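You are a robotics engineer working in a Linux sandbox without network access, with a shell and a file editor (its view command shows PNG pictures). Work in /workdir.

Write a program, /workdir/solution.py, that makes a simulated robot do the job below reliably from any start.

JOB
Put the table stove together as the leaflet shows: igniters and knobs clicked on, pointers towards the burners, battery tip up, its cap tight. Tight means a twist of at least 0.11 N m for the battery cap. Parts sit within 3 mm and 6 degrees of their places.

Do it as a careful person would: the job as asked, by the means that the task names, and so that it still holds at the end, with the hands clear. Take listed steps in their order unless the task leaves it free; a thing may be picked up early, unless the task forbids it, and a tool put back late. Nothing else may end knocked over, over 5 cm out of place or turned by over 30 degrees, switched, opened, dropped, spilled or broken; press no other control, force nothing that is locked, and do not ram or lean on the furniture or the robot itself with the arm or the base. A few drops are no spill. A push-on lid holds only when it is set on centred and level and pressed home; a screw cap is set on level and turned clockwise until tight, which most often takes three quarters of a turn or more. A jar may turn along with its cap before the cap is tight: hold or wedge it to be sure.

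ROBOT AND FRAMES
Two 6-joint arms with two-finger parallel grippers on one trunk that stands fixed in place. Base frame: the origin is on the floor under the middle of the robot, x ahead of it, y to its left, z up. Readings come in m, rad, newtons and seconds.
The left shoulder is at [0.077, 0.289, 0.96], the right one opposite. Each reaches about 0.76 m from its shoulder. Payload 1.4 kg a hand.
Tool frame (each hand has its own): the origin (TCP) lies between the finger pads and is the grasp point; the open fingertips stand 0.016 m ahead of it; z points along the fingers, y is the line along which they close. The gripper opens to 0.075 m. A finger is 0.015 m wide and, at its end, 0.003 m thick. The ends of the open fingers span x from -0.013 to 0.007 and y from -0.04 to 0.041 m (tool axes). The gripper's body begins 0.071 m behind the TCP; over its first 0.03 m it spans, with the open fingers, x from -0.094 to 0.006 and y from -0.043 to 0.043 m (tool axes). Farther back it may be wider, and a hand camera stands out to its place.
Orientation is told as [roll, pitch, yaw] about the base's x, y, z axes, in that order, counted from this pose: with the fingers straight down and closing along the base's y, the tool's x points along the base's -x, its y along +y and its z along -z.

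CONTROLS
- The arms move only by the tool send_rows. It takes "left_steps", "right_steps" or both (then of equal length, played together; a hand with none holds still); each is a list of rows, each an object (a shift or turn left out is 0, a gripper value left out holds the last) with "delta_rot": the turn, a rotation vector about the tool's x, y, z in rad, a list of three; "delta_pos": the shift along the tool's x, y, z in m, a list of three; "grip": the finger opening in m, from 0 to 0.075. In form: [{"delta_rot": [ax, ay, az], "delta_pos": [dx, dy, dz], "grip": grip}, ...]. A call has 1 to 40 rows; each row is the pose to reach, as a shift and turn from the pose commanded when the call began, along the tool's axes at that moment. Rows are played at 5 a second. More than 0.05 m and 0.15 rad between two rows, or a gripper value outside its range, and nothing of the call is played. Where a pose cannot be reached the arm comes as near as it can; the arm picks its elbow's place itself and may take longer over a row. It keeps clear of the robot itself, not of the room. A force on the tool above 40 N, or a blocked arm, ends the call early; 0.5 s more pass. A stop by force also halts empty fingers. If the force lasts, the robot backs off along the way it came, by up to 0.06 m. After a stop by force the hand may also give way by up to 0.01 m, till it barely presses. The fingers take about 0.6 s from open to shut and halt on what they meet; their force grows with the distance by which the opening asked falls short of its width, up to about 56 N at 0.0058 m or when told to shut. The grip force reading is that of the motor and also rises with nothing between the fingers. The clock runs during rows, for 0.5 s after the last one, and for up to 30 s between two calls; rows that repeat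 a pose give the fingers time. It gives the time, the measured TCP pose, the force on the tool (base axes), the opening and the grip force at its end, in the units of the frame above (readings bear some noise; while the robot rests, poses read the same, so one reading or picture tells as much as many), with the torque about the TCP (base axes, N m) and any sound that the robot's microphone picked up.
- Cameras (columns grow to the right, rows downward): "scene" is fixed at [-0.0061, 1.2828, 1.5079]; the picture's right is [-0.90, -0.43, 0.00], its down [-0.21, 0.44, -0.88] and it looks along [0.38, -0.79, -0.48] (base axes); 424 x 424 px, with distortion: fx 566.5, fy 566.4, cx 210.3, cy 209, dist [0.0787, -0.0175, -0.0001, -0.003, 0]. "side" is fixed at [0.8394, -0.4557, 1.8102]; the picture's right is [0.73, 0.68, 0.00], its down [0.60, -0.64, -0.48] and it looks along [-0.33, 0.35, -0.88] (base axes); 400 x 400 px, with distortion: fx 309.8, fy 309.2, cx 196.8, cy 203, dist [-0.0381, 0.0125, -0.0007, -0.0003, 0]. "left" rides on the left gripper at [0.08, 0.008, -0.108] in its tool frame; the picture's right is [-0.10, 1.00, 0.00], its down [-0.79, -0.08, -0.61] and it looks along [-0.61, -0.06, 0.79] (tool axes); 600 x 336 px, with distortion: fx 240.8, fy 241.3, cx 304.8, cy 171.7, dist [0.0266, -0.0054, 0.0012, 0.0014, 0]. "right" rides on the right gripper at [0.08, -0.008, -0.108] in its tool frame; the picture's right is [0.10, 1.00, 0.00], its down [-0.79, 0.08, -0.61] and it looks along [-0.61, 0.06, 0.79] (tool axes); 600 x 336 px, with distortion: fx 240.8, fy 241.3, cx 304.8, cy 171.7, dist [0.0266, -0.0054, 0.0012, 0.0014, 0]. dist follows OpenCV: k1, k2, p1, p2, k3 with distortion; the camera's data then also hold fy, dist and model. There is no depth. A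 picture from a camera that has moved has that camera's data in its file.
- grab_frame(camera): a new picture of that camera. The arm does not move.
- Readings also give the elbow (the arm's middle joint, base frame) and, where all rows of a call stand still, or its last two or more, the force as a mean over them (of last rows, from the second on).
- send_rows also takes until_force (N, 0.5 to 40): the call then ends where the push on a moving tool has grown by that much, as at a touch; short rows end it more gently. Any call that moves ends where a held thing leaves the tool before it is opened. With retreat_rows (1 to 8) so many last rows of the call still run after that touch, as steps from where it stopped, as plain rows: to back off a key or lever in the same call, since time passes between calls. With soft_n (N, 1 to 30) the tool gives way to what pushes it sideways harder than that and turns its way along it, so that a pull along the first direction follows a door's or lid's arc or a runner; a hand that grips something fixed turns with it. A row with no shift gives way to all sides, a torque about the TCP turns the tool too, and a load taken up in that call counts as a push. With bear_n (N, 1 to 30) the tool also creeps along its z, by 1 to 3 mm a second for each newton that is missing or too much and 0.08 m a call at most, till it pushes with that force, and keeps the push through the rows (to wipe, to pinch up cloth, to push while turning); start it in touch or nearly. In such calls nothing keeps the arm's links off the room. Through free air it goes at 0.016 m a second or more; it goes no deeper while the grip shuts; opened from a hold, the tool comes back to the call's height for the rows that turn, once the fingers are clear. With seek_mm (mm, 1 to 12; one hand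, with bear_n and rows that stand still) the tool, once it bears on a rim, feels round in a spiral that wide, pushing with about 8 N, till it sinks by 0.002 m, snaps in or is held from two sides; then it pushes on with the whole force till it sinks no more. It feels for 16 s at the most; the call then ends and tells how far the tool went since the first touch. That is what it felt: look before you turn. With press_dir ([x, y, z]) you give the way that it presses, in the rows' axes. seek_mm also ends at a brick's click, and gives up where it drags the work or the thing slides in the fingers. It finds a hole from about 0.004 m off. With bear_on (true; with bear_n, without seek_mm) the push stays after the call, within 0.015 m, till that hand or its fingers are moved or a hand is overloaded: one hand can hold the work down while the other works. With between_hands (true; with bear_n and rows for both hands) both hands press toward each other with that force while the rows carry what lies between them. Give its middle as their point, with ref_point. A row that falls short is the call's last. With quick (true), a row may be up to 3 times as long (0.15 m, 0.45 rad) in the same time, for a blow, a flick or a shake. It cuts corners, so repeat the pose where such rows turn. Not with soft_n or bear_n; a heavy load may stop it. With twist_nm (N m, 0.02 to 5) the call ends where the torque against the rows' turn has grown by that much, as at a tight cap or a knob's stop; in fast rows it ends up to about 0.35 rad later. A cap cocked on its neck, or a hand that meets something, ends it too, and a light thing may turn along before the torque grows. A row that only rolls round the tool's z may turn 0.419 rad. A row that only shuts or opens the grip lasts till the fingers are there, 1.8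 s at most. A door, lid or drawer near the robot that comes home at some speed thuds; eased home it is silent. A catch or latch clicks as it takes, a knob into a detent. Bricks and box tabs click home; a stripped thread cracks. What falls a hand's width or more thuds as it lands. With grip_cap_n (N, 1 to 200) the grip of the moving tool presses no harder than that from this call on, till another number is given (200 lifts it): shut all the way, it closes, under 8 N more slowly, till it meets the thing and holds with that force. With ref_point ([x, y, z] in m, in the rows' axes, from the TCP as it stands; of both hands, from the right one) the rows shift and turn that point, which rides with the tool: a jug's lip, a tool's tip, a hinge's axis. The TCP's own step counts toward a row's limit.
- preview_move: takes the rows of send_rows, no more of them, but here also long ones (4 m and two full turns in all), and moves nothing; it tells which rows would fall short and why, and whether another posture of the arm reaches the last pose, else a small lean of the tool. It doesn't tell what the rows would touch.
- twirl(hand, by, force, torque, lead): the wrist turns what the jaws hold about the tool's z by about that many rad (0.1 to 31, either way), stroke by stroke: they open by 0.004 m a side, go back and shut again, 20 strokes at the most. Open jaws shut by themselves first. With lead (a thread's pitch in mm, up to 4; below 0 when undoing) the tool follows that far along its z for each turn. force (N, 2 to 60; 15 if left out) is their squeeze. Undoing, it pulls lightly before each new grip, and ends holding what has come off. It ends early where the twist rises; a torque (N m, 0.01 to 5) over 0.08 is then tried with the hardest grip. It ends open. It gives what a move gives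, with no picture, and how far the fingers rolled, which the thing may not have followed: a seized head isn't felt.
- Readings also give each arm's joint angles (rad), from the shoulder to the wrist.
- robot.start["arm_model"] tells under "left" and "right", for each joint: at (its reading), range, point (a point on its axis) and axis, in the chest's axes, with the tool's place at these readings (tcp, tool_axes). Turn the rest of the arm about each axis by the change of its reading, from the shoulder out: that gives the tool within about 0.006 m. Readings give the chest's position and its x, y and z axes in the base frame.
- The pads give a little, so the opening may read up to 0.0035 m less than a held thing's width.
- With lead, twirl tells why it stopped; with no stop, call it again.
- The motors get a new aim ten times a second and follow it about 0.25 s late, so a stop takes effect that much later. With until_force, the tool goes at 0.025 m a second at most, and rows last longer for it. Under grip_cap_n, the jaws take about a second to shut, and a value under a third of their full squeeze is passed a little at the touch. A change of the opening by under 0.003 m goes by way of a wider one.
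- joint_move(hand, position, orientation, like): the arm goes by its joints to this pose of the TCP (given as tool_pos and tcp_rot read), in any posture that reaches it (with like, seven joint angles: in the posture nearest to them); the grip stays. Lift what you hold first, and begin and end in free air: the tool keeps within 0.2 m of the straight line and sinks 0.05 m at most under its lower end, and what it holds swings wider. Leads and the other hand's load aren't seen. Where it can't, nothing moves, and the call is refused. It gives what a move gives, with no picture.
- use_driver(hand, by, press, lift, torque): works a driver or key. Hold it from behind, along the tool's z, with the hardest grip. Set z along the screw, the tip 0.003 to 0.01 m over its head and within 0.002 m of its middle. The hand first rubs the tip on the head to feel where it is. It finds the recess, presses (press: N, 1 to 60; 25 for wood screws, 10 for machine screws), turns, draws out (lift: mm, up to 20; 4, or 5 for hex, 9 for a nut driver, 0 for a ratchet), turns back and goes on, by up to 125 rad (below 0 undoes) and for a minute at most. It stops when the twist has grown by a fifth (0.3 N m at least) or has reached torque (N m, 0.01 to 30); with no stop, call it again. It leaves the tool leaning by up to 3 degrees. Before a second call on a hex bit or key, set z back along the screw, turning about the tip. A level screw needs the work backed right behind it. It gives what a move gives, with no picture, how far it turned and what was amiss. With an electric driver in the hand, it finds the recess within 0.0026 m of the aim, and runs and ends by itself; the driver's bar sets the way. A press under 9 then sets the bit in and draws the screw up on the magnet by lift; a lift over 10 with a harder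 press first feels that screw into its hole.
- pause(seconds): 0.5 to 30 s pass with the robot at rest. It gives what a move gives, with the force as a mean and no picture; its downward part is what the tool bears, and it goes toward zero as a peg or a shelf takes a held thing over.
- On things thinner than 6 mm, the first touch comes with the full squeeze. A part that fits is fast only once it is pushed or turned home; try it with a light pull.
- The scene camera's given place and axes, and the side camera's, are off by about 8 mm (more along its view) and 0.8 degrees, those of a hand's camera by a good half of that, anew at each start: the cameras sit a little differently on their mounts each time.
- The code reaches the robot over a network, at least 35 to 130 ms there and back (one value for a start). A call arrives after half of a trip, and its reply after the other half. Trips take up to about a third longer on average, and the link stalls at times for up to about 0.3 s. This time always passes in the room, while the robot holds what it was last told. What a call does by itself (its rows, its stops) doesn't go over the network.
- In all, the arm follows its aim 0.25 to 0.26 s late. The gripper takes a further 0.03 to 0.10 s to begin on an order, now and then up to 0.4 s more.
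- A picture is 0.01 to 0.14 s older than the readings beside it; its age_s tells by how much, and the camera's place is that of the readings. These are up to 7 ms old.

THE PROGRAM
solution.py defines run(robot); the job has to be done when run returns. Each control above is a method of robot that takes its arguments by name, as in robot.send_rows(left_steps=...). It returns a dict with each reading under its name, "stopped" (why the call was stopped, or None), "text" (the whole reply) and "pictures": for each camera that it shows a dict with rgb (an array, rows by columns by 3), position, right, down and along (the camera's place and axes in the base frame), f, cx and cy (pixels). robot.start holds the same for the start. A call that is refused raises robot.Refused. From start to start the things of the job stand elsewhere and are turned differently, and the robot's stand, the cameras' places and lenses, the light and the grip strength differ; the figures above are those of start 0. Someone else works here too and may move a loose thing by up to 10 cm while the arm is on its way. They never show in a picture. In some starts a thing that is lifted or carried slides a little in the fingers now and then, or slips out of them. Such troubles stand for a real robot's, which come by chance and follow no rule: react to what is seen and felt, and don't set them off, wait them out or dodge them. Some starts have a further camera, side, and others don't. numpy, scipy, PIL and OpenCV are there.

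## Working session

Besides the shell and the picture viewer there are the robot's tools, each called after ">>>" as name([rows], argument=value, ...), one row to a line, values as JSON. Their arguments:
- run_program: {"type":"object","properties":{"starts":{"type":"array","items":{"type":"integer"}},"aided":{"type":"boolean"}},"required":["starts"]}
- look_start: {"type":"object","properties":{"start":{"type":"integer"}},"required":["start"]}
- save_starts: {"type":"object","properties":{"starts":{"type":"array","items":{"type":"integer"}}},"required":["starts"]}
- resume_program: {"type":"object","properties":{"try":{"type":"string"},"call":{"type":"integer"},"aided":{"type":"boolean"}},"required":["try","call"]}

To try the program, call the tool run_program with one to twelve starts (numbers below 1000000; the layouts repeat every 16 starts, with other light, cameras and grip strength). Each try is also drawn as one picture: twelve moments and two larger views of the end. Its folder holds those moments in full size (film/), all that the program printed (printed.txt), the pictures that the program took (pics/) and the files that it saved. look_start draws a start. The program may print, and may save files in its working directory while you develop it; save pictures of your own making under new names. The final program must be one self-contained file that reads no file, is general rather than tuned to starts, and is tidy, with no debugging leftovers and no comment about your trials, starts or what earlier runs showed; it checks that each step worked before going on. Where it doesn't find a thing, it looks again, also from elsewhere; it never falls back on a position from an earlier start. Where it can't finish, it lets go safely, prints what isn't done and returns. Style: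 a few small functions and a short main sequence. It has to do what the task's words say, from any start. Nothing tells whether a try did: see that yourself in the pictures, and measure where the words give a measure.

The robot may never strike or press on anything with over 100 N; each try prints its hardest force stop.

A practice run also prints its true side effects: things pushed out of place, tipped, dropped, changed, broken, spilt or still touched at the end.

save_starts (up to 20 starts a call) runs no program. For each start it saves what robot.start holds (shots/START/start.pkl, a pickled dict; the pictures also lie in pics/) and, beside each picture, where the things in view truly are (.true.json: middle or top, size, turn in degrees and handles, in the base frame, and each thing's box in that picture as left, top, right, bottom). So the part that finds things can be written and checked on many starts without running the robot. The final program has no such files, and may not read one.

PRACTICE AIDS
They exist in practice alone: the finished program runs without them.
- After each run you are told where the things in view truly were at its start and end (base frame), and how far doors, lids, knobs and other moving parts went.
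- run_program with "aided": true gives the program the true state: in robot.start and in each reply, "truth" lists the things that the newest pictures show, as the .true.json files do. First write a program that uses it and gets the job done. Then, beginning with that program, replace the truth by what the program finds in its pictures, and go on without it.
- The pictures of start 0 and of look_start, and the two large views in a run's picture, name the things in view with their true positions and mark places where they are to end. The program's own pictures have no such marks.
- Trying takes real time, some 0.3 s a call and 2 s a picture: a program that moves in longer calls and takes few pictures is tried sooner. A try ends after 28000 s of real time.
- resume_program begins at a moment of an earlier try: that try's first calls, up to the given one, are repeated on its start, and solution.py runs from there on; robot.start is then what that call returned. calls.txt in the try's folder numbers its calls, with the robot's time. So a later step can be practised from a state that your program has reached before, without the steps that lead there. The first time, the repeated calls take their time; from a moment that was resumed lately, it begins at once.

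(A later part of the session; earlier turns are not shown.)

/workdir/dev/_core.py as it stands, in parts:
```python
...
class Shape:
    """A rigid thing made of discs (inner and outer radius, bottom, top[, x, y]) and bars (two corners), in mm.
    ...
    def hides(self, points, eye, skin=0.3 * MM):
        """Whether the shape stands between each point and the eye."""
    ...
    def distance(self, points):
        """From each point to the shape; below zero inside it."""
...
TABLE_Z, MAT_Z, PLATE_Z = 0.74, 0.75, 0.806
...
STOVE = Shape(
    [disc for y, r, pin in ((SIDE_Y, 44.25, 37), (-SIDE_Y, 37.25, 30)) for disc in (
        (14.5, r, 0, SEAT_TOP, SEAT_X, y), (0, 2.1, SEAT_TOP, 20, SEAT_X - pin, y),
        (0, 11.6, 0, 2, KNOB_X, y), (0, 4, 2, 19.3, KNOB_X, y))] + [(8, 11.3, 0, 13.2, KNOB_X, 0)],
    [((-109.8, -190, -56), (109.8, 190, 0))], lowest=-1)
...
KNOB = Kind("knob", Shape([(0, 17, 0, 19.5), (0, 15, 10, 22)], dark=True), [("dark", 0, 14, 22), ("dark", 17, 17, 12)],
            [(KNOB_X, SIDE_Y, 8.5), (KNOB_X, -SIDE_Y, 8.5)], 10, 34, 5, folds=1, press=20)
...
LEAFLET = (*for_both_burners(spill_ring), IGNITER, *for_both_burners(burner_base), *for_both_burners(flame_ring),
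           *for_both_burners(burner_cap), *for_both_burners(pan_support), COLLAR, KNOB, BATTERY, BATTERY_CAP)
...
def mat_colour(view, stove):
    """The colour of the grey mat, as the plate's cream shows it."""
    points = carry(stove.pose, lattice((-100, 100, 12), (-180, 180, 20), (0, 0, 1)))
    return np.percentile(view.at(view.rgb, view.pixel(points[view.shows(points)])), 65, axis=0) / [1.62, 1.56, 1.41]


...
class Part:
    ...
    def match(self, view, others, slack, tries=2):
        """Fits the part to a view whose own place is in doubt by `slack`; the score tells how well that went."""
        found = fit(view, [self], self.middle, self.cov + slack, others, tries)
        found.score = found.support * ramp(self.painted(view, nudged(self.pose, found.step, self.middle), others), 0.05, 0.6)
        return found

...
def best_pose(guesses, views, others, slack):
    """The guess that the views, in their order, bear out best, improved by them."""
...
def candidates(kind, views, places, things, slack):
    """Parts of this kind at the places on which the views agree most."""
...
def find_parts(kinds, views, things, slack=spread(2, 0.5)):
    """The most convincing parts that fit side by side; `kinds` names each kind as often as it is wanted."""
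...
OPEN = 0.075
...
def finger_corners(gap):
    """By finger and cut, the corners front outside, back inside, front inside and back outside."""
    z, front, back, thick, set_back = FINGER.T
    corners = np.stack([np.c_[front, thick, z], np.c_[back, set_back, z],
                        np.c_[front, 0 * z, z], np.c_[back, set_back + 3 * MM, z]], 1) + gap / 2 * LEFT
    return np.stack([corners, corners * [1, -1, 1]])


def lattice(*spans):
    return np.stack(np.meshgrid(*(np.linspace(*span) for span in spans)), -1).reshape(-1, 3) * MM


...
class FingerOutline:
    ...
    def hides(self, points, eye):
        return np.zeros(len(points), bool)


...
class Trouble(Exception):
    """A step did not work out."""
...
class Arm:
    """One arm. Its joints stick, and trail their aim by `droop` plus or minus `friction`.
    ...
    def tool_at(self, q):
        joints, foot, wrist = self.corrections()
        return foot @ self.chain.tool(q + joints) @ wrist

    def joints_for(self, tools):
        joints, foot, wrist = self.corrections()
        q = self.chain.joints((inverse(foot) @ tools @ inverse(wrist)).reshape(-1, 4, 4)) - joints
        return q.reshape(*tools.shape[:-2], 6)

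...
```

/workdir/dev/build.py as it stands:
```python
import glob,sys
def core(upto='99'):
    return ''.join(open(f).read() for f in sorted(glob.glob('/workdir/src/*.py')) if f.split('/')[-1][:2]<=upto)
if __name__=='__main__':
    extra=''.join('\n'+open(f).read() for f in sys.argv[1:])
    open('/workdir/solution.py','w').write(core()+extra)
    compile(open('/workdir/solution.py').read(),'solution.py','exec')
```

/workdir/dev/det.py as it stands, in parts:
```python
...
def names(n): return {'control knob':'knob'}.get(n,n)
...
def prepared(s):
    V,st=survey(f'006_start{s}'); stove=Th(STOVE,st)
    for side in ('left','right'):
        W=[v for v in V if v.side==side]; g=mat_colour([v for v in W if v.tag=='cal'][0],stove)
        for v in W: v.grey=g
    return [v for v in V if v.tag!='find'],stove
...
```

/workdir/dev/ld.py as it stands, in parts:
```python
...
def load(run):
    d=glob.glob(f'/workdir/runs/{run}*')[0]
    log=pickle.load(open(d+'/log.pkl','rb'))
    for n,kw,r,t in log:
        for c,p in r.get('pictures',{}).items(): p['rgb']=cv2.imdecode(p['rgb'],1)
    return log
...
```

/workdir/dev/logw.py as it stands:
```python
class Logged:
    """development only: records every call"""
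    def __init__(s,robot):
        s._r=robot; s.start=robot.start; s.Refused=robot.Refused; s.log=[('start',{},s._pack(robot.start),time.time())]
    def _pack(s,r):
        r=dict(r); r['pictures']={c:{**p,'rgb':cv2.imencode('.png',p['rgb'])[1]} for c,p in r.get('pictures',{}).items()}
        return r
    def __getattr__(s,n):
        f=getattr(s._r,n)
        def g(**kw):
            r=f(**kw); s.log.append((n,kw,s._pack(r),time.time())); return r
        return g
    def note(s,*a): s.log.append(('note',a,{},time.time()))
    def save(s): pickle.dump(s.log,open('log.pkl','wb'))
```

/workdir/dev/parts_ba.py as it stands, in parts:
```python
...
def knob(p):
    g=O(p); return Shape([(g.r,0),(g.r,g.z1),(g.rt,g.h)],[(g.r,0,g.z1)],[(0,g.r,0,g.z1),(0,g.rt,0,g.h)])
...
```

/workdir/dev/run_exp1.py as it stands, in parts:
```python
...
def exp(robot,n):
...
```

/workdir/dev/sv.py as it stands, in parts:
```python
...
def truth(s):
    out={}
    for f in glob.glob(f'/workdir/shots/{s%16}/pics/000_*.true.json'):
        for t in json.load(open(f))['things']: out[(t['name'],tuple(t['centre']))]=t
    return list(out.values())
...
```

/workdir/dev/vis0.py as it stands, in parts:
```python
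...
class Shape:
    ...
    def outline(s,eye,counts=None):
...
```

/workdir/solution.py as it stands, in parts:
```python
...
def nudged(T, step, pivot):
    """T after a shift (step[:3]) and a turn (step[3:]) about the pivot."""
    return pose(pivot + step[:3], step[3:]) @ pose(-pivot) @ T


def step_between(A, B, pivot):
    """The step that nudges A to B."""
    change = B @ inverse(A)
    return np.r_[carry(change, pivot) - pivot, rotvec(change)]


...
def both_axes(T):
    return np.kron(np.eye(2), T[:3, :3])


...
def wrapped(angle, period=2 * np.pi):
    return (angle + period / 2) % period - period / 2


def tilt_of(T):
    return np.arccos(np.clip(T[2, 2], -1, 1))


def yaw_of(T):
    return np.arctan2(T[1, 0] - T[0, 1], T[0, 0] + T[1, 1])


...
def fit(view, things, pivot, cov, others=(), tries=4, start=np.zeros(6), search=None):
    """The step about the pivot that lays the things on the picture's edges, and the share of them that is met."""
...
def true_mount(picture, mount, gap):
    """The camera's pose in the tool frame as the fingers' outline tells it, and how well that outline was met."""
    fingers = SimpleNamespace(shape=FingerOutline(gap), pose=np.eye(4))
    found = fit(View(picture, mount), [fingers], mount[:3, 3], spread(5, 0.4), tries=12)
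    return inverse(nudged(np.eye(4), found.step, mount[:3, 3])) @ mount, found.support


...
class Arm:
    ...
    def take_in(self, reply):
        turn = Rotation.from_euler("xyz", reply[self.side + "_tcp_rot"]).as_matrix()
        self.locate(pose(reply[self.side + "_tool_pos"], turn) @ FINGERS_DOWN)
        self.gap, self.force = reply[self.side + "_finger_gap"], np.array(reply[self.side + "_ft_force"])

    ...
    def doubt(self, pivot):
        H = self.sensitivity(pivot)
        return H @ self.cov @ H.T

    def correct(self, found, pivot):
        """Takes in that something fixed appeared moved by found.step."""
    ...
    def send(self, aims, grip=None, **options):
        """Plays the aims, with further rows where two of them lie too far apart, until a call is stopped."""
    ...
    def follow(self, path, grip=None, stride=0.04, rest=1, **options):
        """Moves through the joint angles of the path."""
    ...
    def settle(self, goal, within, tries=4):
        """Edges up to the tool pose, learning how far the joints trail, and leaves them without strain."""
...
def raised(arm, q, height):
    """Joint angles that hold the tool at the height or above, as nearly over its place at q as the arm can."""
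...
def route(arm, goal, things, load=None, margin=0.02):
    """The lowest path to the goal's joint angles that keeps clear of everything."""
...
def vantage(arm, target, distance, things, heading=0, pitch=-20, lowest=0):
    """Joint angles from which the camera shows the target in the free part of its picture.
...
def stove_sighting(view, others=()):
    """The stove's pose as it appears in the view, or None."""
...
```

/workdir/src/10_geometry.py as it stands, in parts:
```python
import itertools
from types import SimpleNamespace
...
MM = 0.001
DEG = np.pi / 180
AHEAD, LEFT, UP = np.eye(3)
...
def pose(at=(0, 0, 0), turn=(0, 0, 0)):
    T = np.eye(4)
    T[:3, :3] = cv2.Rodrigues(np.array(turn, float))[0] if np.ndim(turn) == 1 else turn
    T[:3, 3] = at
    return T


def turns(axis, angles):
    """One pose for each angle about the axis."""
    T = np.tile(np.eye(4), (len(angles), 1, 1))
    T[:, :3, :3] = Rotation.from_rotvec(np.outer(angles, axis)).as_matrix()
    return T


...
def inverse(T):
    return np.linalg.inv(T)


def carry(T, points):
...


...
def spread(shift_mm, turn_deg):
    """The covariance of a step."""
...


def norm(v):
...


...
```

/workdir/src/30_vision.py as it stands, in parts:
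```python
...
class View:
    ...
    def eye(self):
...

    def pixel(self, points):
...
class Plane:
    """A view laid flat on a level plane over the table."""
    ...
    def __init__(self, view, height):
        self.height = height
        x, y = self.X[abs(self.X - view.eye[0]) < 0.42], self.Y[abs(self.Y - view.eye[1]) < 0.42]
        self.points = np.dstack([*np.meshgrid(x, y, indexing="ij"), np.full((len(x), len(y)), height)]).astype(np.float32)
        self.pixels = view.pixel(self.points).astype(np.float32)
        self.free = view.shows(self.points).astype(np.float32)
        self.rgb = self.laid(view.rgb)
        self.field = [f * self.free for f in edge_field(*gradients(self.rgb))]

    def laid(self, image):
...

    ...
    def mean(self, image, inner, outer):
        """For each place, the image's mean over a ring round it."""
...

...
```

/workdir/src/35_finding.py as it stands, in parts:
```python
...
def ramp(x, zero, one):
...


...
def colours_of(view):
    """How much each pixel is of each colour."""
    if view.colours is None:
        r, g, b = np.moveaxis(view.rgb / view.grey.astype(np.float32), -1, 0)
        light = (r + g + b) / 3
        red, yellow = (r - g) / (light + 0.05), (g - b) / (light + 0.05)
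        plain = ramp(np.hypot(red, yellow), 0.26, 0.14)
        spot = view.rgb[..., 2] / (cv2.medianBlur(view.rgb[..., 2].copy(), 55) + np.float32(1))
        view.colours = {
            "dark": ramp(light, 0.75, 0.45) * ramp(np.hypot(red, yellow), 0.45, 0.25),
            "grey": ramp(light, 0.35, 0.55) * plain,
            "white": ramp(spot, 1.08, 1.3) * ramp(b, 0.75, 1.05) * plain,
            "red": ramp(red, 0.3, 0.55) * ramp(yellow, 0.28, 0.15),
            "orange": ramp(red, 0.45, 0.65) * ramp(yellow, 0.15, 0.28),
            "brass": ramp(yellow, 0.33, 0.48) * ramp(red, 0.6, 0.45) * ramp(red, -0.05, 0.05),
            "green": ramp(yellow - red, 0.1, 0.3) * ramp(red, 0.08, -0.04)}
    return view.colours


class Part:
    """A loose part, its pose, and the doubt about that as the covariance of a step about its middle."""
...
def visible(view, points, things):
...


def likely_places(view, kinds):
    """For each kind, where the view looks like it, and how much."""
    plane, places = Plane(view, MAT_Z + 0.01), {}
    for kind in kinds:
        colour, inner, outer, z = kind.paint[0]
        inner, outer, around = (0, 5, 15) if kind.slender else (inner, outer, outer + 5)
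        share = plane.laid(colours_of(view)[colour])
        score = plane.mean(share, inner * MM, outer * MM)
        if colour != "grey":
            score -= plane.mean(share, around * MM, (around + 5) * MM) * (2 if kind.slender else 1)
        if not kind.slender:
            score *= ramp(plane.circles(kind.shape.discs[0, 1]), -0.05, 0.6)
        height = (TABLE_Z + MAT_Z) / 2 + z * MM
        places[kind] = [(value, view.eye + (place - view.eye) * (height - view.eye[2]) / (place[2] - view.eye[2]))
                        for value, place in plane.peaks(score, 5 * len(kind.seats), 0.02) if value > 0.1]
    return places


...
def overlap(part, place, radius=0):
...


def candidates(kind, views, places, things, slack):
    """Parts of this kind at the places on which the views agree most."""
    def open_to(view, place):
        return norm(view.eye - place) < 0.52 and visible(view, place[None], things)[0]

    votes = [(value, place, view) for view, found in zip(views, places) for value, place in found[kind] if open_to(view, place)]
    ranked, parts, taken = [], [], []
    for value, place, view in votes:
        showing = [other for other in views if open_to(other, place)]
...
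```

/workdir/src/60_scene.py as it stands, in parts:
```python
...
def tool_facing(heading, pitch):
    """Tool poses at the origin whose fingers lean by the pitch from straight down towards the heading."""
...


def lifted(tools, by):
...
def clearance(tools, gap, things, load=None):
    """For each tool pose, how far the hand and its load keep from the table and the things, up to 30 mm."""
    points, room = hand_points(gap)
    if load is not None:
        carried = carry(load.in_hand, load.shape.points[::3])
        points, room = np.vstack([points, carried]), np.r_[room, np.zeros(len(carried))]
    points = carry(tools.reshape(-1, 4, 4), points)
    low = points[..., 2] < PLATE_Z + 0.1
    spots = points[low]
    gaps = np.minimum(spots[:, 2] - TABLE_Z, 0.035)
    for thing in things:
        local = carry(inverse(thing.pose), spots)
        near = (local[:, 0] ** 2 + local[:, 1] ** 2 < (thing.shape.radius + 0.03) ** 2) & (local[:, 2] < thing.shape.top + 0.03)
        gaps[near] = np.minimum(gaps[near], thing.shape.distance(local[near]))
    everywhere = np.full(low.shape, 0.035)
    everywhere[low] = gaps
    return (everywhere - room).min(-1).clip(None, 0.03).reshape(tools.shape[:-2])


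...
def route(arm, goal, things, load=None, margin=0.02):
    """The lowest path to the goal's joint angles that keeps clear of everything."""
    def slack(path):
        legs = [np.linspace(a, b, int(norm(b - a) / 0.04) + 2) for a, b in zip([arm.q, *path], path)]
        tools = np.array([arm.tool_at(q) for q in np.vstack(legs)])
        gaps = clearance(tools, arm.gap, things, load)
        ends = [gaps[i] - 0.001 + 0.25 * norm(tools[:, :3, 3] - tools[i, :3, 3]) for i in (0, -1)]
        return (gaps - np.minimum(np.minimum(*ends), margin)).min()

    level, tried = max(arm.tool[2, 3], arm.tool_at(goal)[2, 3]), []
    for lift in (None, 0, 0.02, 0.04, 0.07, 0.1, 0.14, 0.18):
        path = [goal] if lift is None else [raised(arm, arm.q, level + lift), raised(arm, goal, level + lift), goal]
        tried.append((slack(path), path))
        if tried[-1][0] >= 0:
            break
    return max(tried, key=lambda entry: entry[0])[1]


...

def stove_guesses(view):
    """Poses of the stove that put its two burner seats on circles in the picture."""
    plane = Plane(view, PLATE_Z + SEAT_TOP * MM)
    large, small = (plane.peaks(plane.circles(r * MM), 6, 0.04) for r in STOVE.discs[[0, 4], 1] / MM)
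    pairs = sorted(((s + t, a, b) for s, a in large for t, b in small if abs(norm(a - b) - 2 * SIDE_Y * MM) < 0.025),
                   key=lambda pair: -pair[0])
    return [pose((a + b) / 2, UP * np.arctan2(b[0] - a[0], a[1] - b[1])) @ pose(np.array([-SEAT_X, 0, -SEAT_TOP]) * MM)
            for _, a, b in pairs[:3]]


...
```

```bash
cd /workdir; python - <<'E'
p='/workdir/src/60_scene.py'; s=open(p).read()
i=s.index('def stove_guesses'); stove=s[i:]; s=s[:i]
s=s.replace("    gaps = np.minimum(spots[:, 2] - TABLE_Z, 0.035)\n","    gaps = np.minimum(spots[:, 2] - TABLE_Z, 0.035)\n")
s=s.replace("    everywhere[low] = gaps\n","    everywhere[low] = gaps\n    everywhere = np.minimum(everywhere, np.maximum(points[..., 0] - 0.09, abs(points[..., 1]) - 0.12))\n")
s=s.replace("keep from the table and the things, up to 30 mm","keep from the table, the things and the trunk, up to 30 mm")
s=s.replace('''    level, tried = max(arm.tool[2, 3], arm.tool_at(goal)[2, 3]), []
    for lift in (None, 0, 0.02, 0.04, 0.07, 0.1, 0.14, 0.18):
''','''    ends, tried = np.array([arm.tool[:3, 3], arm.tool_at(goal)[:3, 3]]), []
    level = max(ends[:, 2].max(), PLATE_Z + 0.04 if norm(ends[0] - ends[1]) > 0.12 else 0)
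    for lift in (None, 0, 0.02, 0.04, 0.07, 0.1, 0.14, 0.18)[int(ends[:, 2].min() < level - 0.04):]:
''')
open(p,'w').write(s)
p='/workdir/src/35_finding.py'; s=open(p).read()
s=s.replace("def likely_places(view, kinds):",stove.strip()+'''


def mat_under(stove, views):
    """The mat: from the stove outwards, it ends where the table's wood begins."""
    wood, seen = np.zeros((2, len(Plane.X), len(Plane.Y)))
    for view in views:
        plane = Plane(view, MAT_Z)
        free = plane.free * ~STOVE.hides(carry(inverse(stove.pose), plane.points.reshape(-1, 3)),
                                         carry(inverse(stove.pose), view.eye)).reshape(plane.free.shape)
        wood[plane.cells] += plane.laid(colours_of(view)["wood"]) * free
        seen[plane.cells] += free

    def ends(places, share, middle):
        return places[(share > 0.4) & (places < middle)].max(initial=places[0]), places[(share > 0.4) & (places > middle)].min(initial=places[-1])

    x, y = stove.pose[:2, 3]
    rows, columns = abs(Plane.X - x) < 0.11, abs(Plane.Y - y) < 0.4
    near, far = ends(Plane.X, wood[:, columns].sum(1) / (seen[:, columns].sum(1) + 1), x)
    right, left = ends(Plane.Y, wood[rows].sum(0) / (seen[rows].sum(0) + 1), y)
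    return SimpleNamespace(shape=Shape(bars=[np.array([(near, right, TABLE_Z), (far, left, MAT_Z)]) / MM]), pose=np.eye(4))


def likely_places(view, kinds):''')
s=s.replace('''            "red": ramp''','''            "wood": ramp(red + yellow, 0.15, 0.3),
            "red": ramp''')
s=s.replace('''        free = plane.free * ~STOVE.hides(carry(inverse(stove.pose), plane.points.reshape(-1, 3)),
                                         carry(inverse(stove.pose), view.eye)).reshape(plane.free.shape)
        wood[plane.cells] += plane.laid(colours_of(view)["wood"]) * free
        seen[plane.cells] += free
''','''        free, outline = np.float32(view.free), view.pixel(carry(stove.pose, lattice((-115, 130, 6), (-195, 195, 9), (-56, 0, 2))))
        cv2.fillConvexPoly(free, cv2.convexHull(outline.astype(np.int32)), 0)
        wood[plane.cells] += plane.laid(colours_of(view)["wood"] * free) * plane.free
        seen[plane.cells] += plane.laid(free) * plane.free
''')
s=s.replace('''    def open_to(view, place):
        return norm(view.eye - place) < 0.52 and visible(view, place[None], things)[0]

    votes = [(value, place, view) for view, found in zip(views, places) for value, place in found[kind] if open_to(view, place)]
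''','''    def open_to(view, place):
        return norm(view.eye - place) < 0.52 and visible(view, place[None], things)[0]

    votes = [(value, place, view) for view, found in zip(views, places) for value, place in found[kind]
             if open_to(view, place) and not any(overlap(thing, place) for thing in things if isinstance(thing, Part))]
''')
open(p,'w').write(s)
p='/workdir/src/30_vision.py'; s=open(p).read()
s=s.replace('''        self.height = height
        x, y = self.X[abs(self.X - view.eye[0]) < 0.42], self.Y[abs(self.Y - view.eye[1]) < 0.42]
''','''        rows, columns = abs(self.X - view.eye[0]) < 0.42, abs(self.Y - view.eye[1]) < 0.42
        x, y, self.cells = self.X[rows], self.Y[columns], np.ix_(rows, columns)
''')
open(p,'w').write(s)
E
cat > src/70_plan.py <<'E'
# ---------------------------------------------------------------- planning grasps

HEADINGS = turns(UP, np.arange(24) * np.pi / 12)


def opening_for(kind):
    return min(kind.width + 0.02, OPEN)


def crowding(gaps):
    return np.where(gaps > -0.001, 4 * np.exp((0.002 - gaps) / 0.0025), np.inf)


@functools.cache
def grasps_of(kind):
    """Tool poses in the part's frame, by heading and by style, and what each of them costs."""
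    styles, costs = [], []
    pitches = np.arange(-65, 66, 5) if kind.slender else np.arange(-30, 51, 5)
    for (rank, offset), pitch in itertools.product(enumerate(kind.offsets), pitches * DEG):
        tool = tool_facing([0], [pitch])[0]
        pinch = carry(tool, np.array([0.6 + 3 * np.clip(pitch / 0.5, -1, 1), 0, 15.3]) * MM)
        tool[:3, 3] = offset[0] - pinch[0], offset[1], kind.tip - carry(tool, finger_corners(0)[0, 0])[:, 2].min()
        styles.append(tool)
        costs.append(((pitch - 0.1) / 0.6) ** 2 + 0.3 * (rank == 2))
    own = SimpleNamespace(shape=kind.shape, pose=pose([0.5, 0, 0.8]))
    costs = np.tile(costs + crowding(clearance(own.pose @ styles, opening_for(kind), [own])), (len(HEADINGS), 1))
    if kind.folds == 4:
        costs[np.arange(len(HEADINGS)) % 6 > 0] = np.inf
    return HEADINGS[:, None] @ np.array(styles), costs


def strain(arms, kind, T, things):
    """For each arm and each grasp on a part at this pose, how awkward it is; infinite if out of reach or blocked."""
    tools = T @ grasps_of(kind)[0]
    room = np.array([np.minimum(*(arm.chain.room(arm.joints_for(lifted(tools, up))) for up in (0, 0.025))) for arm in arms])
    reached, blocked = (room > 0.02).any(0), np.full(tools.shape[:2], np.inf)
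    if reached.any():
        blocked[reached] = crowding(clearance(lifted(tools[reached], 0.003), opening_for(kind), things))
    return np.where(room > 0.02, 4 * np.exp(-room.clip(0) / 0.12) + blocked, np.inf)


def by_yaw(table):
    """The strain for each yaw at which the part may be set down."""
    return np.array([np.roll(table, -k, axis=1) for k in range(len(HEADINGS))])


def next_leg(arms, part, seat, things, spots):
    """The arm, the grasp and the pose to carry the part to: its seat, or one of the spots for a change of grasp."""
    kind, (grasps, style), change = part.kind, grasps_of(part.kind), 4
    start = strain(arms, kind, part.pose, things) + style
    targets, ends = seat @ HEADINGS, by_yaw(strain(arms, kind, seat, things))
    if kind.folds:
        targets, ends = targets[::len(HEADINGS) // kind.folds], ends[::len(HEADINGS) // kind.folds]
    if (start + ends).min() > 2.5 * change and (spots := spots()):
        rests, onward = np.vstack([by_yaw(strain(arms, kind, spot, things)) for spot in spots]), ends
        for _ in range(2):
            via = rests + (rests + style + onward.min(0) + change).min((1, 2, 3), keepdims=True)
            onward = np.vstack([ends, via])
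        targets, ends = np.vstack([targets, *(spot @ HEADINGS for spot in spots)]), onward
    target, arm, heading, way = np.unravel_index(np.argmin(start + ends), ends.shape)
    cost = (start + ends).min()
    if cost == np.inf:
        raise Trouble("no grasp brings it to its place")
    return SimpleNamespace(arm=arms[arm], grasp=grasps[heading, way], target=targets[target], cost=cost,
                           last=norm(targets[target][:3, 3] - seat[:3, 3]) < 1e-6)


def free_spots(kind, stove, mat, things):
    """Level places on the stove's plate and on the mat where a part of this kind can be set down for a while."""
    (near, right, _), (far, left, _) = mat.shape.bars[0]
    r, spots = kind.shape.radius, []
    plate = carry(stove.pose, lattice((-108 + r / MM, 108 - r / MM, 13), (-188 + r / MM, 188 - r / MM, 25), (0, 0, 1)))
    floor = lattice(((near + r) / MM + 5, min(far - r, 0.62) / MM, 16), ((right + r) / MM + 5, (left - r) / MM - 5, 40), (750, 750, 1))
    places = np.vstack([plate, floor])
    gaps = np.min([thing.shape.distance(carry(inverse(thing.pose), places + UP * up)) for up in (0.012,)
                   for thing in things if thing is not mat and thing is not stove] + [np.full(len(places), 1.0)], 0)
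    local = carry(inverse(stove.pose), places)
    beside = norm(local[:, None, :2] - STOVE.discs[:, 4:]) - STOVE.discs[:, 1]
    gaps = np.minimum(gaps, np.where(places[:, 2] > MAT_Z + 0.01, beside.min(1), STOVE.distance(local) - 0.01))
    for place in places[np.argsort(-np.minimum(gaps - r, 0.03) + 0.05 * abs(places[:, 1]))]:
        if gaps[np.argmin(norm(places - place))] > r + 0.008 and all(norm(place - spot) > 0.06 for spot in spots):
            spots.append(place)
    return [pose(spot) for spot in spots[:30]]


E
sed -i 's/^import itertools/import functools\nimport itertools/' src/10_geometry.py
cat > dev/t.py <<'E'
from det import *
def Sim(n):
    st=pickle.load(open(f'/workdir/shots/{n}/start.pkl','rb')); return [Arm(SimpleNamespace(start=st),s) for s in ('left','right')]
K={k.name:k for k in LEAFLET}
for n in map(int,sys.argv[1:]):
    arms=Sim(n); tr=truth(n); b=[t for t in tr if t['name']=='table stove body'][0]
    stove=Th(STOVE,pose([*b['centre'][:2],PLATE_Z],UP*(b['yaw']+90)*DEG)@pose([-0.009,0,0])); parts=[]
    if n<12: V,s2=prepared(16+n); mat=mat_under(s2,V); mat.shape=Shape(bars=[(mat.shape.bars[0]+np.r_[stove.pose[:2,3]-s2.pose[:2,3],0])/MM])
    else: mat=Th(Shape(bars=[((270,-550,740),(720,500,750))]),np.eye(4))
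    for t in tr:
        if t is b: continue
        k=K[names(t['name'])]; R=pose(turn=UP*(t['yaw']+(45 if k.folds==4 else 0))*DEG)
        if t['tilt']>60: R=R@pose(turn=LEFT*np.pi/2)
        parts.append(Part(k,pose(t['centre'])@R@pose(-UP*k.shape.top/2),spread(1,1)))
    out=[]; t0=time.time()
    for k in LEAFLET:
        for seat in k.seats:
            c=[p for p in parts if p.kind is k and not hasattr(p,'done')]; S=stove.pose@seat
            if not c: p=Part(k,S,spread(1,1)); p.done=1; parts.append(p); continue
            p=min(c,key=lambda p:norm(p.middle-S[:3,3])); things=[stove,mat]+[x for x in parts if x is not p]; txt=k.name[0]+k.name.split()[-1][:4]+':'
            try:
                for _ in range(4):
                    leg=next_leg(arms,p,S,things,lambda:free_spots(k,stove,mat,things)); p.pose=leg.target
                    txt+='%s%d(%.0f)'%(leg.arm.side[0].upper(),round(np.degrees(np.arccos(-leg.grasp[2,2]))),leg.cost)
                    if leg.last: break
            except Trouble: txt+='XXX'
            p.pose=S; p.done=1; out.append(txt)
    print(n,mat.shape.bars[0,:,:2].ravel(),round(time.time()-t0),*out)
E
python dev/t.py 0 2 4 6 8 10 12 14 > /tmp/o1 & sleep 1; python dev/t.py 1 3 5 7 9 11 13 15 > /tmp/o2; wait; sort -n /tmp/o1 /tmp/o2
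```

```text
0 [ 0.37 -0.51  0.73  0.55] 1 lring:L35(6) sring:R30(6) iigni:L25(1) lbase:L30(3) sbase:R30(3) lring:L30(2) sring:R35(1) lcap:L30(2) scap:R35(2) lsupp:L30(1) ssupp:R30(1) kcoll:L10(3) kcoll:R15(3) kknob:L20(1) bbatt:R45(6)
1 [ 0.42 -0.44  0.79  0.6 ] 1 lring:L40(6) sring:R50(10) iigni:L30(2) lbase:L35(3) sbase:R45(3) lring:L35(2) sring:R45(2) lcap:L35(2) scap:R45(2) lsupp:L45(2) ssupp:R40(2) kcoll:L15(3) kcoll:R25(4) kknob:L15(1) bbatt:L20(2)
2 [ 0.27 -0.54  0.63  0.5 ] 2 lring:L10(5) sring:R10(5) iigni:L45(6) lbase:L15(2) sbase:R10(2) lring:L15(2) sring:R15(1) lcap:L15(1) scap:R15(1) lsupp:L15(0) ssupp:R15(0) kcoll:L5(3) kcoll:R5(3) kknob:L10(1) bbatt:R10(1)
3 [ 0.27 -0.5   0.63  0.55] 2 lring:L10(5) sring:R10(5) iigni:L35(1) lbase:L10(2) sbase:R15(2) lring:L15(2) sring:R15(1) lcap:L15(1) scap:R15(1) lsupp:L15(0) ssupp:R15(0) kcoll:L5(3) kcoll:R10(3) kknob:L10(1) bbatt:R10(1)
4 [ 0.32 -0.59  0.68  0.45] 1 lring:L20(5) sring:R40(5) iigni:L20(1) lbase:L25(3) sbase:R20(2) lring:L25(2) sring:R15(2) lcap:L30(2) scap:R15(1) lsupp:L20(1) ssupp:R25(1) kcoll:R30(3) kcoll:R10(3) kknob:L15(1) bbatt:R45(3)
5 [ 0.37 -0.54  0.73  0.5 ] 2 lring:L25(6) sring:R25(6) iigni:L65(14) lbase:L30(3) sbase:R30(3) lring:L30(2) sring:R30(2) lcap:L35(2) scap:R30(1) lsupp:L30(1) ssupp:R30(1) kcoll:R30(3) kcoll:L35(4) kknob:L15(1) bbatt:R15(2)
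6 [ 0.27 -0.49  0.63  0.55] 2 lring:L10(5) sring:R15(5) iigni:R35(2) lbase:L10(2) sbase:R15(2) lring:L15(2) sring:R15(1) lcap:L15(1) scap:R15(1) lsupp:L15(0) ssupp:R15(0) kcoll:R20(3) kcoll:L10(4) kknob:L10(1) bbatt:L10(1)
7 [ 0.33 -0.59  0.67  0.45] 1 lring:L20(5) sring:R20(5) iigni:L20(1) lbase:L25(3) sbase:R15(2) lring:L25(2) sring:R15(2) lcap:L30(2) scap:R25(2) lsupp:L20(0) ssupp:R20(1) kcoll:L10(3) kcoll:R10(3) kknob:L15(1) bbatt:R10(1)
8 [ 0.32 -0.49  0.68  0.56] 1 lring:L30(6) sring:R15(5) iigni:L15(1) lbase:L20(2) sbase:R20(3) lring:L20(2) sring:R25(1) lcap:L20(2) scap:R25(1) lsupp:L20(0) ssupp:R25(1) kcoll:L5(2) kcoll:R10(3) kknob:L10(1) bbatt:L20(2)
9 [ 0.37 -0.49  0.72  0.55] 2 lring:L25(6) sring:R30(6) iigni:XXX lbase:L30(3) sbase:R30(3) lring:L30(2) sring:R35(2) lcap:L30(2) scap:R35(2) lsupp:L35(1) ssupp:R30(1) kcoll:L10(3) kcoll:R20(2) kknob:L10(1) bbatt:L20(2)
10 [ 0.23 -0.64  0.57  0.41] 2 lring:L10(5) sring:R5(5) iigni:R15(1) lbase:L15(2) sbase:R10(2) lring:L15(2) sring:R10(1) lcap:L15(2) scap:R25(2) lsupp:L15(0) ssupp:R15(0) kcoll:L0(3) kcoll:R5(3) kknob:L10(1) bbatt:R5(1)
11 [ 0.42 -0.59  0.78  0.45] 7 lring:XXX sring:R40(6) iigni:L10(6)R35(1) lbase:L20(7)R25(2) sbase:R45(3) lring:L10(9)R25(2) sring:R45(4) lcap:L10(8)R25(2) scap:R45(2) lsupp:L50(2) ssupp:R45(2) kcoll:R45(9) kcoll:XXX kknob:R50(3) bbatt:XXX
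12 [ 0.27 -0.55  0.72  0.5 ] 1 lring:L25(6) sring:R10(5) iigni:L20(1) lbase:R25(2) sbase:R10(2) lring:L30(2) sring:R10(0) lcap:L30(2) scap:R10(1) lsupp:L25(1) ssupp:R15(0) kcoll:L10(3) kcoll:R15(3) kknob:L15(1) bbatt:R10(1)
13 [ 0.27 -0.55  0.72  0.5 ] 1 lring:L10(5) sring:R15(5) iigni:L10(1) lbase:L10(2) sbase:R20(2) lring:L10(2) sring:R20(2) lcap:L10(1) scap:R20(1) lsupp:L15(0) ssupp:R15(0) kcoll:L5(3) kcoll:R10(3) kknob:L20(1) bbatt:L20(2)
14 [ 0.27 -0.55  0.72  0.5 ] 3 lring:L25(6) sring:R45(11) iigni:XXX lbase:L30(3) sbase:R30(3) lring:L30(2) sring:R30(2) lcap:L35(2) scap:R30(1) lsupp:L30(1) ssupp:R40(2) kcoll:L15(3) kcoll:R10(3) kknob:L15(1) bbatt:R15(2)
15 [ 0.27 -0.55  0.72  0.5 ] 3 lring:L10(5) sring:R10(5) iigni:L5(1) lbase:L20(2) sbase:R10(2) lring:L20(2) sring:R10(1) lcap:L20(2) scap:R10(1) lsupp:L15(0) ssupp:R15(0) kcoll:L10(3) kcoll:R5(3) kknob:XXX bbatt:R10(1)
```

```bash
cd /workdir
cp dev/t.py dev/plan_test.py
cat > src/80_work.py <<'E'
# ---------------------------------------------------------------- the work

PARKED = (-0.78, 0.05, 1.65, 1.4, 1.57, 0)
# Joint angles of the left arm that together show its half of the table; the right arm mirrors them.
SURVEY = ((0.27, 0, 1.95, 1.27, 1.73, -1.12), (0.45, 0.45, 1.45, 1.42, 1.5, 0.4), (0.5, 0.75, 0.9, 1.4, 1.7, -1),
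          (0.1, 0.7, 0.95, 1.4, 1.4, 1.35), (-0.05, 0.7, 0.95, 1.4, 1.74, -1.4), (-0.35, 0.75, 0.9, 1.4, 1.57, 0.9),
          (-0.65, 0.6, 1.15, 1.4, 1.46, 0.7), (-0.39, 0.22, 1.71, 1.38, 1.64, -0.38))
STEADY = spread(0.4, 0.15)


def posture(arm, q):
    return np.array(q) if arm.side == "left" else np.array(q) * [-1, 1, 1, 1, -1, -1] + [0, 0, 0, 0, np.pi, 0]


def pointer_of(view, knob):
    """By how much the knob's white line is turned from the x axis of its pose."""
    angles, light = np.arange(180) * 2 * DEG, view.rgb.mean(-1, dtype=np.float32)
    points = turns(UP, angles)[:, None, :3, 0] * np.linspace(5, 13, 9)[:, None] * MM + UP * knob.shape.top
    profile = cv2.remap(light, view.pixel(carry(knob.pose, points)).astype(np.float32), None, cv2.INTER_LINEAR).mean(1)
    ridge = profile - np.maximum(np.roll(profile, 12), np.roll(profile, -12))
    away = wrapped(angles - angles[np.argmax(ridge)])
    weights = (abs(away) < 0.4) * (profile - profile[np.argmax(ridge)] + 0.6 * ridge.max()).clip(0)
    return angles[np.argmax(ridge)] + weights @ away / weights.sum()


def squared_up(part):
    """Levels a part that stands flat; turns a round part that leans about its own axis till its y axis is level."""
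    if tilt_of(part.pose) < 4 * DEG:
        part.pose = pose(part.middle, UP * yaw_of(part.pose)) @ pose(-UP * part.shape.top / 2)
    elif not part.kind.folds:
        part.pose = part.pose @ pose(turn=UP * np.arctan2(part.pose[2, 1], part.pose[2, 0]))


class Work:
    """What the robot knows of the table, and the steps that it takes on it."""

    def __init__(self, robot):
        self.arms = [Arm(robot, side) for side in ("left", "right")]
        self.stove, self.loose, self.fitted = None, [], []
        self.mat = SimpleNamespace(shape=Shape(bars=[((150, -900, 700), (900, 900, 840))]), pose=np.eye(4))
        for arm in self.arms:
            arm.mount, _ = true_mount(robot.start["pictures"][arm.side], arm.mount, arm.gap)

    def things(self, but=None):
        return [thing for thing in (self.stove, self.mat, *self.fitted, *self.loose) if thing is not but and thing is not None]

    def hiding(self, but=None):
        return [thing for thing in self.things(but) if thing is not self.mat]

    def go(self, arm, q, grip=None, load=None):
        for other in self.arms:
            if other is not arm and norm(other.q - posture(other, PARKED)) > 0.3:
                other.follow(route(other, posture(other, PARKED), self.things()))
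        arm.follow(route(arm, q, self.things(load), load), grip)

    def look(self, arm, load=None):
        """A view from the arm's camera; what it shows of the stove corrects the arm's pose first."""
        picture, pivot = arm.look(), arm.tool[:3, 3]
        if load:
            load.pose = arm.tool @ load.in_hand
        found = fit(arm.view(picture), [self.stove, *self.fitted], pivot, arm.doubt(pivot), self.loose)
        if found.support > 0.45 and found.length > 250 and found.surprise < 6:
            arm.correct(found, pivot)
        if load:
            load.pose = arm.tool @ load.in_hand
        return arm.view(picture)

    def find_stove(self, arm):
        for x, y in ((0.52, 0), (0.44, 0), (0.6, 0), (0.52, 0.12), (0.52, -0.12)):
            self.go(arm, vantage(arm, np.array([x, y, PLATE_Z]), 0.3, self.things(), 0, -15), OPEN)
            picture = arm.look()
            seen = stove_sighting(arm.view(picture))
            if seen is not None:
                self.stove = self.stove or SimpleNamespace(shape=STOVE, pose=pose([*seen[:2, 3], PLATE_Z], UP * yaw_of(seen)))
                pivot = self.stove.pose[:3, 3]
                start = step_between(self.stove.pose, seen, pivot)
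                arm.correct(fit(arm.view(picture), [self.stove], pivot, arm.doubt(pivot), tries=0, start=start), pivot)
                arm.grey = mat_colour(arm.view(picture), self.stove)
                return
        raise Trouble("the stove was not found")

    def survey(self, arm):
        """Views of the stove from several sides, which set the arm right, and views of its half of the table."""
        views, side = [], np.sign(arm.chain.foot[1])
        for y, distance, heading, pitch in ((0.06, 0.22, 70, -15), (0.06, 0.22, -70, -5), (0.02, 0.27, 0, 30)):
            q = vantage(arm, self.stove.pose[:3, 3] + [-0.02, side * y, 0], distance, self.things(), heading, pitch)
            if q is not None:
                self.go(arm, q)
                self.look(arm)
        for q in SURVEY:
            self.go(arm, posture(arm, q))
            views.append(self.look(arm))
        return views

    def take_stock(self):
        views = []
        for arm in self.arms:
            self.find_stove(arm)
            views += self.survey(arm)
        self.mat = mat_under(self.stove, views)
        self.loose = find_parts([kind for kind in LEAFLET for _ in kind.seats], views, [self.stove])
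        for part in self.loose:
            squared_up(part)

    def plan(self, part, seat):
        things = self.things(part)
        return next_leg(self.arms, part, seat, things, lambda: free_spots(part.kind, self.stove, self.mat, things))

    def inspect(self, arm, part):
        """Looks at the part closely from two sides and takes in how it lies now."""
        views, others = [], self.hiding(part)
        for heading in (-50, 50):
            q = vantage(arm, part.middle, 0.16 + 0.8 * part.shape.radius, self.things(), heading, -10)
            if q is not None:
                self.go(arm, q, OPEN)
                views.append(self.look(arm))
        known = best_pose([Part(part.kind, part.pose, part.cov + spread(4, 3))], views, others, spread(1, 0.3))
        fresh = candidates(part.kind, views, [likely_places(view, [part.kind]) for view in views], others, spread(1, 0.3))
        best = max([known, *fresh], key=lambda found: found.score - 0.3 * norm(found.middle - part.middle))
        if best.score < 0.3:
            raise Trouble("it is not where it was")
        part.pose, part.cov, part.score = best.pose, best.cov + spread(1, 0.5), best.score
        if part.kind is KNOB:
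            part.pose = part.pose @ pose(turn=UP * pointer_of(views[-1], part))
        squared_up(part)

    def recheck(self, arm, part):
        found = part.match(arm.view(arm.look()), self.hiding(part), STEADY, 3)
        if found.score > 0.3:
            part.take_in(found, STEADY)
        return found

    def pick(self, arm, part, grasp):
        kind, up = part.kind, UP if part.lying else part.pose[:3, 2]
        above = pose(up * (0.012 + (0.015 if part.lying else part.shape.top - kind.tip)))
        self.go(arm, arm.joints_for(pose(up * 0.012) @ above @ part.pose @ grasp), min(opening_for(kind) + 0.015, OPEN))
        if self.recheck(arm, part).score < 0.3:
            raise Trouble("it has been moved")
        arm.follow([arm.joints_for(above @ part.pose @ grasp)], opening_for(kind), stride=0.008)
        arm.settle(above @ part.pose @ grasp, 0.0025)
        arm.follow([arm.joints_for(part.pose @ grasp)], stride=0.008)
        arm.settle(part.pose @ grasp, 0.0015)
        self.recheck(arm, part)
        arm.settle(part.pose @ grasp, 0.002)
        pinch, nominal = np.array([0, 0, 0.01]), inverse(grasp)
        slip = step_between(nominal, inverse(arm.tool) @ part.pose, pinch) * [1, 0, 1, 0, 1, 0]
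        arm.send([arm.aim], 0)
        part.in_hand, part.doubt = nudged(nominal, slip, pinch), spread([1.5, 0.4, 1.5], [1, 2, 1])
        arm.follow([raised(arm, arm.q, arm.tool[2, 3] + 0.025)], stride=0.01)
        if not self.holds(arm, part):
            raise Trouble("the grasp missed it")

    def holds(self, arm, part):
        return -0.0045 < arm.gap - part.kind.width < 0.003

    def measure_load(self, arm, part, view):
        """Takes in how the view shows the part between the fingers."""
        axes = both_axes(arm.tool)
        part.pose, part.cov = arm.tool @ part.in_hand, axes @ part.doubt @ axes.T
        found = part.match(view, [], spread(0.2, 0.1), 3)
        if found.score > 0.3:
            part.take_in(found, spread(0.2, 0.1))
            part.in_hand, part.doubt = inverse(arm.tool) @ part.pose, axes.T @ part.cov @ axes
        return found

    def place(self, arm, part, target, seated):
        kind, sink = part.kind, part.kind.sink * seated

        def tool(height):
            return lifted(target, height) @ inverse(part.in_hand)

        self.go(arm, arm.joints_for(tool(sink + 0.02)), load=part)
        for height in (sink + 0.008, sink + 0.004):
            self.measure_load(arm, part, self.look(arm, part))
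            arm.settle(tool(height), 0.001)
        arm.follow([arm.joints_for(tool(max(sink - 0.004, -0.001)))], stride=0.004)
        self.look(arm, part)
        if seated:
            down = (-UP @ arm.aim[:3, :3]).tolist()
            arm.send([arm.aim] * 3, bear_n=kind.press or 8, seek_mm=4, press_dir=down)
            self.look(arm, part)
        part.pose, part.cov = arm.tool @ part.in_hand, spread(2, 3)
        arm.send([arm.aim], min(kind.width + 0.014, OPEN))
        arm.follow([raised(arm, arm.q, arm.tool[2, 3] + 0.035)], stride=0.01)
        found = part.match(self.look(arm), self.hiding(part), STEADY, 3)
        part.take_in(found, STEADY)

    def fit_part(self, kind, seat):
        seat = self.stove.pose @ seat
        part = min((part for part in self.loose if part.kind is kind), key=lambda part: norm(part.middle - seat[:3, 3]))
        for _ in range(3):
            self.inspect(self.plan(part, seat).arm, part)
            leg = self.plan(part, seat)
            self.pick(leg.arm, part, leg.grasp)
            self.place(leg.arm, part, leg.target, leg.last)
            if leg.last:
                break
        self.loose.remove(part)
        self.fitted.append(part)
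        part.pose = seat


E
cat > dev/run_dev.py <<'E'
import pickle,os,time,json,traceback
def snapshot(w):
    return dict(arms=[{k:v for k,v in vars(a).items() if k!='robot' and k!='chain'} for a in w.arms],stove=w.stove.pose,mat=w.mat.shape.bars,
        **{g:[{**{k:v for k,v in vars(p).items() if k not in('kind','shape')},'name':p.kind.name} for p in getattr(w,g)] for g in('loose','fitted')})
def restore(robot,s):
    K={k.name:k for k in LEAFLET}; w=Work.__new__(Work); w.arms=[]
    for d in s['arms']:
        a=Arm(SimpleNamespace(start=s['start']),d['side']); vars(a).update(d); a.robot=robot; w.arms.append(a)
    w.stove=SimpleNamespace(shape=STOVE,pose=s['stove']); w.mat=SimpleNamespace(shape=Shape(bars=s['mat']/MM),pose=np.eye(4))
    for g in('loose','fitted'):
        setattr(w,g,[])
        for d in s[g]: p=Part(K[d['name']],None,None); vars(p).update(d); getattr(w,g).append(p)
    return w
def instrument(robot):
    out=open('trace.txt','w',buffering=1); f=lambda v,k=1e3:' '.join('%.1f'%x for x in np.ravel(v)*k)
    def say(*a): print(robot.calls(),*a,file=out)
    robot.say=say
    def wrap(cls,name,after,before=None):
        if not hasattr(cls,name): return
        g=getattr(cls,name)
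        def h(*a,**kw):
            b=before(*a,**kw) if before else None
            try: r=g(*a,**kw)
            except Trouble as e: say('TROUBLE',name,e); raise
            after(r,b,*a,**kw); return r
        setattr(cls,name,h)
    def sent(r,b,arm,aims,grip=None,**o):
        extra={k:v for k,v in r.items() if not k.startswith(('left_','right_','chest')) and k not in('text','time','pictures','stopped','stops so far') and 'allow' not in k and 'mean' not in k}
        if o or extra or r['stopped'] or grip==0: say('  send',o and {k:v for k,v in o.items() if k!='press_dir'},'t%.0f'%r['time'],'gap %.1f'%(arm.gap*1e3),'F',f(r[arm.side+'_ft_force'],1),(r['stopped'] or '')[:90],extra or '')
    wrap(Arm,'send',sent)
    wrap(Arm,'settle',lambda r,b,arm,goal,*a,**k:say('  settle',robot.calls()-b,'miss',f(step_between(goal,arm.tool,goal[:3,3])[:3]),'|',f(step_between(goal,arm.tool,goal[:3,3])[3:],1/DEG)),lambda *a,**k:robot.calls())
    wrap(Arm,'correct',lambda r,b,arm,found,p:say('  stove %.2f len %d sur %.1f'%(found.support,found.length,found.surprise),'step',f(found.step[:3])))
    def viewed(r,b,w,arm,load=None):
        robot.note('look',arm.side,r.camera,arm.tool,arm.gap,arm.grey,[(getattr(getattr(t,'kind',None),'name','stove'),t.pose) for t in w.hiding()],load and load.kind.name)
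        if load:
            S=min((w.stove.pose@s for s in load.kind.seats),key=lambda S:norm(S[:3,3]-load.pose[:3,3])); say('  held at',f(load.pose[:3,3]-S[:3,3]),'tilt %.1f'%(tilt_of(load.pose)/DEG),'gap %.1f'%(arm.gap*1e3))
    wrap(Work,'look',viewed)
    def matched(n):
        def m(r,b,w,arm,part,*a,**k):
            say('  '+n,'%.2f/%.2f sur %.1f'%(r.score,r.support,r.surprise),'step',f(r.step[:3]),'|',f(r.step[3:],1/DEG))
            robot.note('look',arm.side,arm.tool@arm.mount,arm.tool,arm.gap,arm.grey,[(part.kind.name,part.pose)],n)
        return m
    wrap(Work,'recheck',matched('recheck')); wrap(Work,'measure_load',matched('load'))
    wrap(Work,'inspect',lambda r,b,w,arm,p:say(' inspect %.2f'%p.score,'moved',f(p.middle-b),'z %.1f tilt %.0f'%(p.pose[2,3]*1e3,tilt_of(p.pose)/DEG)),lambda w,arm,p:p.middle)
    wrap(Work,'pick',lambda r,b,w,arm,p,g:say(' picked',arm.side,'pitch %.0f gap %.1f'%(np.degrees(np.arccos(-g[2,2])),arm.gap*1e3)))
    wrap(Work,'place',lambda r,b,w,arm,p,T,s:say(' placed',s,f(p.pose[:3,3]-T[:3,3]),'tilt %.1f'%(tilt_of(p.pose)/DEG),'droop',f(arm.droop),'fr',f(arm.friction)))
    wrap(Work,'take_stock',lambda r,b,w:say('stock',len(w.loose),' '.join('%s:%.2f'%(p.kind.name[0]+p.kind.name.split()[-1][:4],p.score) for p in w.loose)))
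def run(robot):
    cfg=json.load(open('/workdir/dev/cfg.json')); robot=Logged(robot); instrument(robot)
    try:
        if cfg.get('resume'):
            s=pickle.load(open('/workdir/runs/%s/cp%02d.pkl'%tuple(cfg['resume']),'rb')); robot.base=s['calls']; w=restore(robot,s); start=s['start']; first=cfg['resume'][1]
        else: w=Work(robot); w.take_stock(); start=robot.start; first=0
        for k,(kind,seat) in enumerate((kind,seat) for kind in LEAFLET for seat in kind.seats):
            if k<first or k in cfg.get('skip',()): continue
            pickle.dump({**snapshot(w),'start':start,'calls':robot.calls()},open('cp%02d.pkl'%k,'wb'))
            if k>=cfg.get('stop',99): break
            robot.say('==',k,kind.name,'cpu %.0f'%time.process_time())
            try: w.fit_part(kind,seat)
            except Trouble as e:
                for a in w.arms:
                    if a.gap<0.07 and a.tool[2,3]<0.9: a.send([a.aim],OPEN); a.follow([raised(a,a.q,0.9)])
            except ValueError: robot.say(traceback.format_exc()[-300:])
    finally: robot.save()
E
python - <<'E'
p='/workdir/dev/logw.py'; s=open(p).read()
s=s.replace("s._r=robot;","s._r=robot; s.base=0; s.n=0;").replace("r=f(**kw);","r=f(**kw); s.n+=1;").replace("    def note(","    def calls(s): return s.base+s.n\n    def note(")
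s=s.replace("cv2.imencode('.png',p['rgb'])[1]","cv2.imencode('.jpg',p['rgb'],[cv2.IMWRITE_JPEG_QUALITY,97,cv2.IMWRITE_JPEG_SAMPLING_FACTOR,cv2.IMWRITE_JPEG_SAMPLING_FACTOR_444])[1]")
open(p,'w').write(s)
E
echo '{"stop":6}' > dev/cfg.json; python dev/build.py dev/logw.py dev/run_dev.py; python -m pyflakes solution.py 2>/dev/null | head
```

```text
(no output)
```

>>> run_program(starts=[15])

```text
start 15: the program ran to its end; ended at 235 s after 126 calls; force stops 1, the hardest at 50 N; side effects: none; picture: runs/008_start15/film.png
truly, at the start (base frame, m): table stove body middle [0.474, -0.07, 0.788], turned -90.0 degrees; large spill ring middle [0.553, 0.22, 0.756], turned -90.0 degrees; large burner base middle [0.428, 0.18, 0.761], turned -90.0 degrees; large flame ring middle [0.39, 0.26, 0.756], turned -63.0 degrees; large burner cap middle [0.319, 0.362, 0.757], turned 129.0 degrees; large pan support middle [0.536, 0.413, 0.778], turned 157.0 degrees; knob collar middle [0.289, 0.145, 0.754], turned 38.0 degrees; small spill ring middle [0.53, -0.333, 0.756], turned 92.0 degrees; small burner base middle [0.421, -0.512, 0.761], turned 111.0 degrees; small flame ring middle [0.403, -0.437, 0.756], turned 136.0 degrees; small burner cap middle [0.311, -0.548, 0.757], turned -154.0 degrees; small pan support middle [0.538, -0.515, 0.778], turned -90.0 degrees; knob collar middle [0.4, -0.325, 0.754], turned 76.0 degrees; battery middle [0.318, -0.276, 0.775], turned 60.0 degrees; igniter middle [0.328, -0.147, 0.762], turned -56.0 degrees; control knob middle [0.651, 0.273, 0.751], turned -85.0 degrees
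truly, at the end (base frame, m): table stove body middle [0.474, -0.072, 0.788], turned -90.0 degrees; large spill ring middle [0.553, 0.22, 0.756], turned -90.0 degrees; large burner base middle [0.419, 0.154, 0.761], turned -71.0 degrees; large flame ring middle [0.39, 0.26, 0.756], turned -63.0 degrees; large burner cap middle [0.319, 0.362, 0.757], turned 129.0 degrees; large pan support middle [0.536, 0.413, 0.778], turned 157.0 degrees; knob collar middle [0.289, 0.145, 0.754], turned 38.0 degrees; small spill ring middle [0.535, -0.341, 0.756], turned 91.0 degrees; small burner base middle [0.421, -0.512, 0.761], turned 111.0 degrees; small flame ring middle [0.403, -0.437, 0.756], turned 136.0 degrees; small burner cap middle [0.311, -0.548, 0.757], turned -154.0 degrees; small pan support middle [0.538, -0.515, 0.778], turned -90.0 degrees; knob collar middle [0.4, -0.325, 0.754], turned 76.0 degrees; battery middle [0.318, -0.276, 0.775], turned 60.0 degrees; igniter middle [0.328, -0.147, 0.762], turned -56.0 degrees; control knob middle [0.651, 0.273, 0.751], turned -85.0 degrees
```

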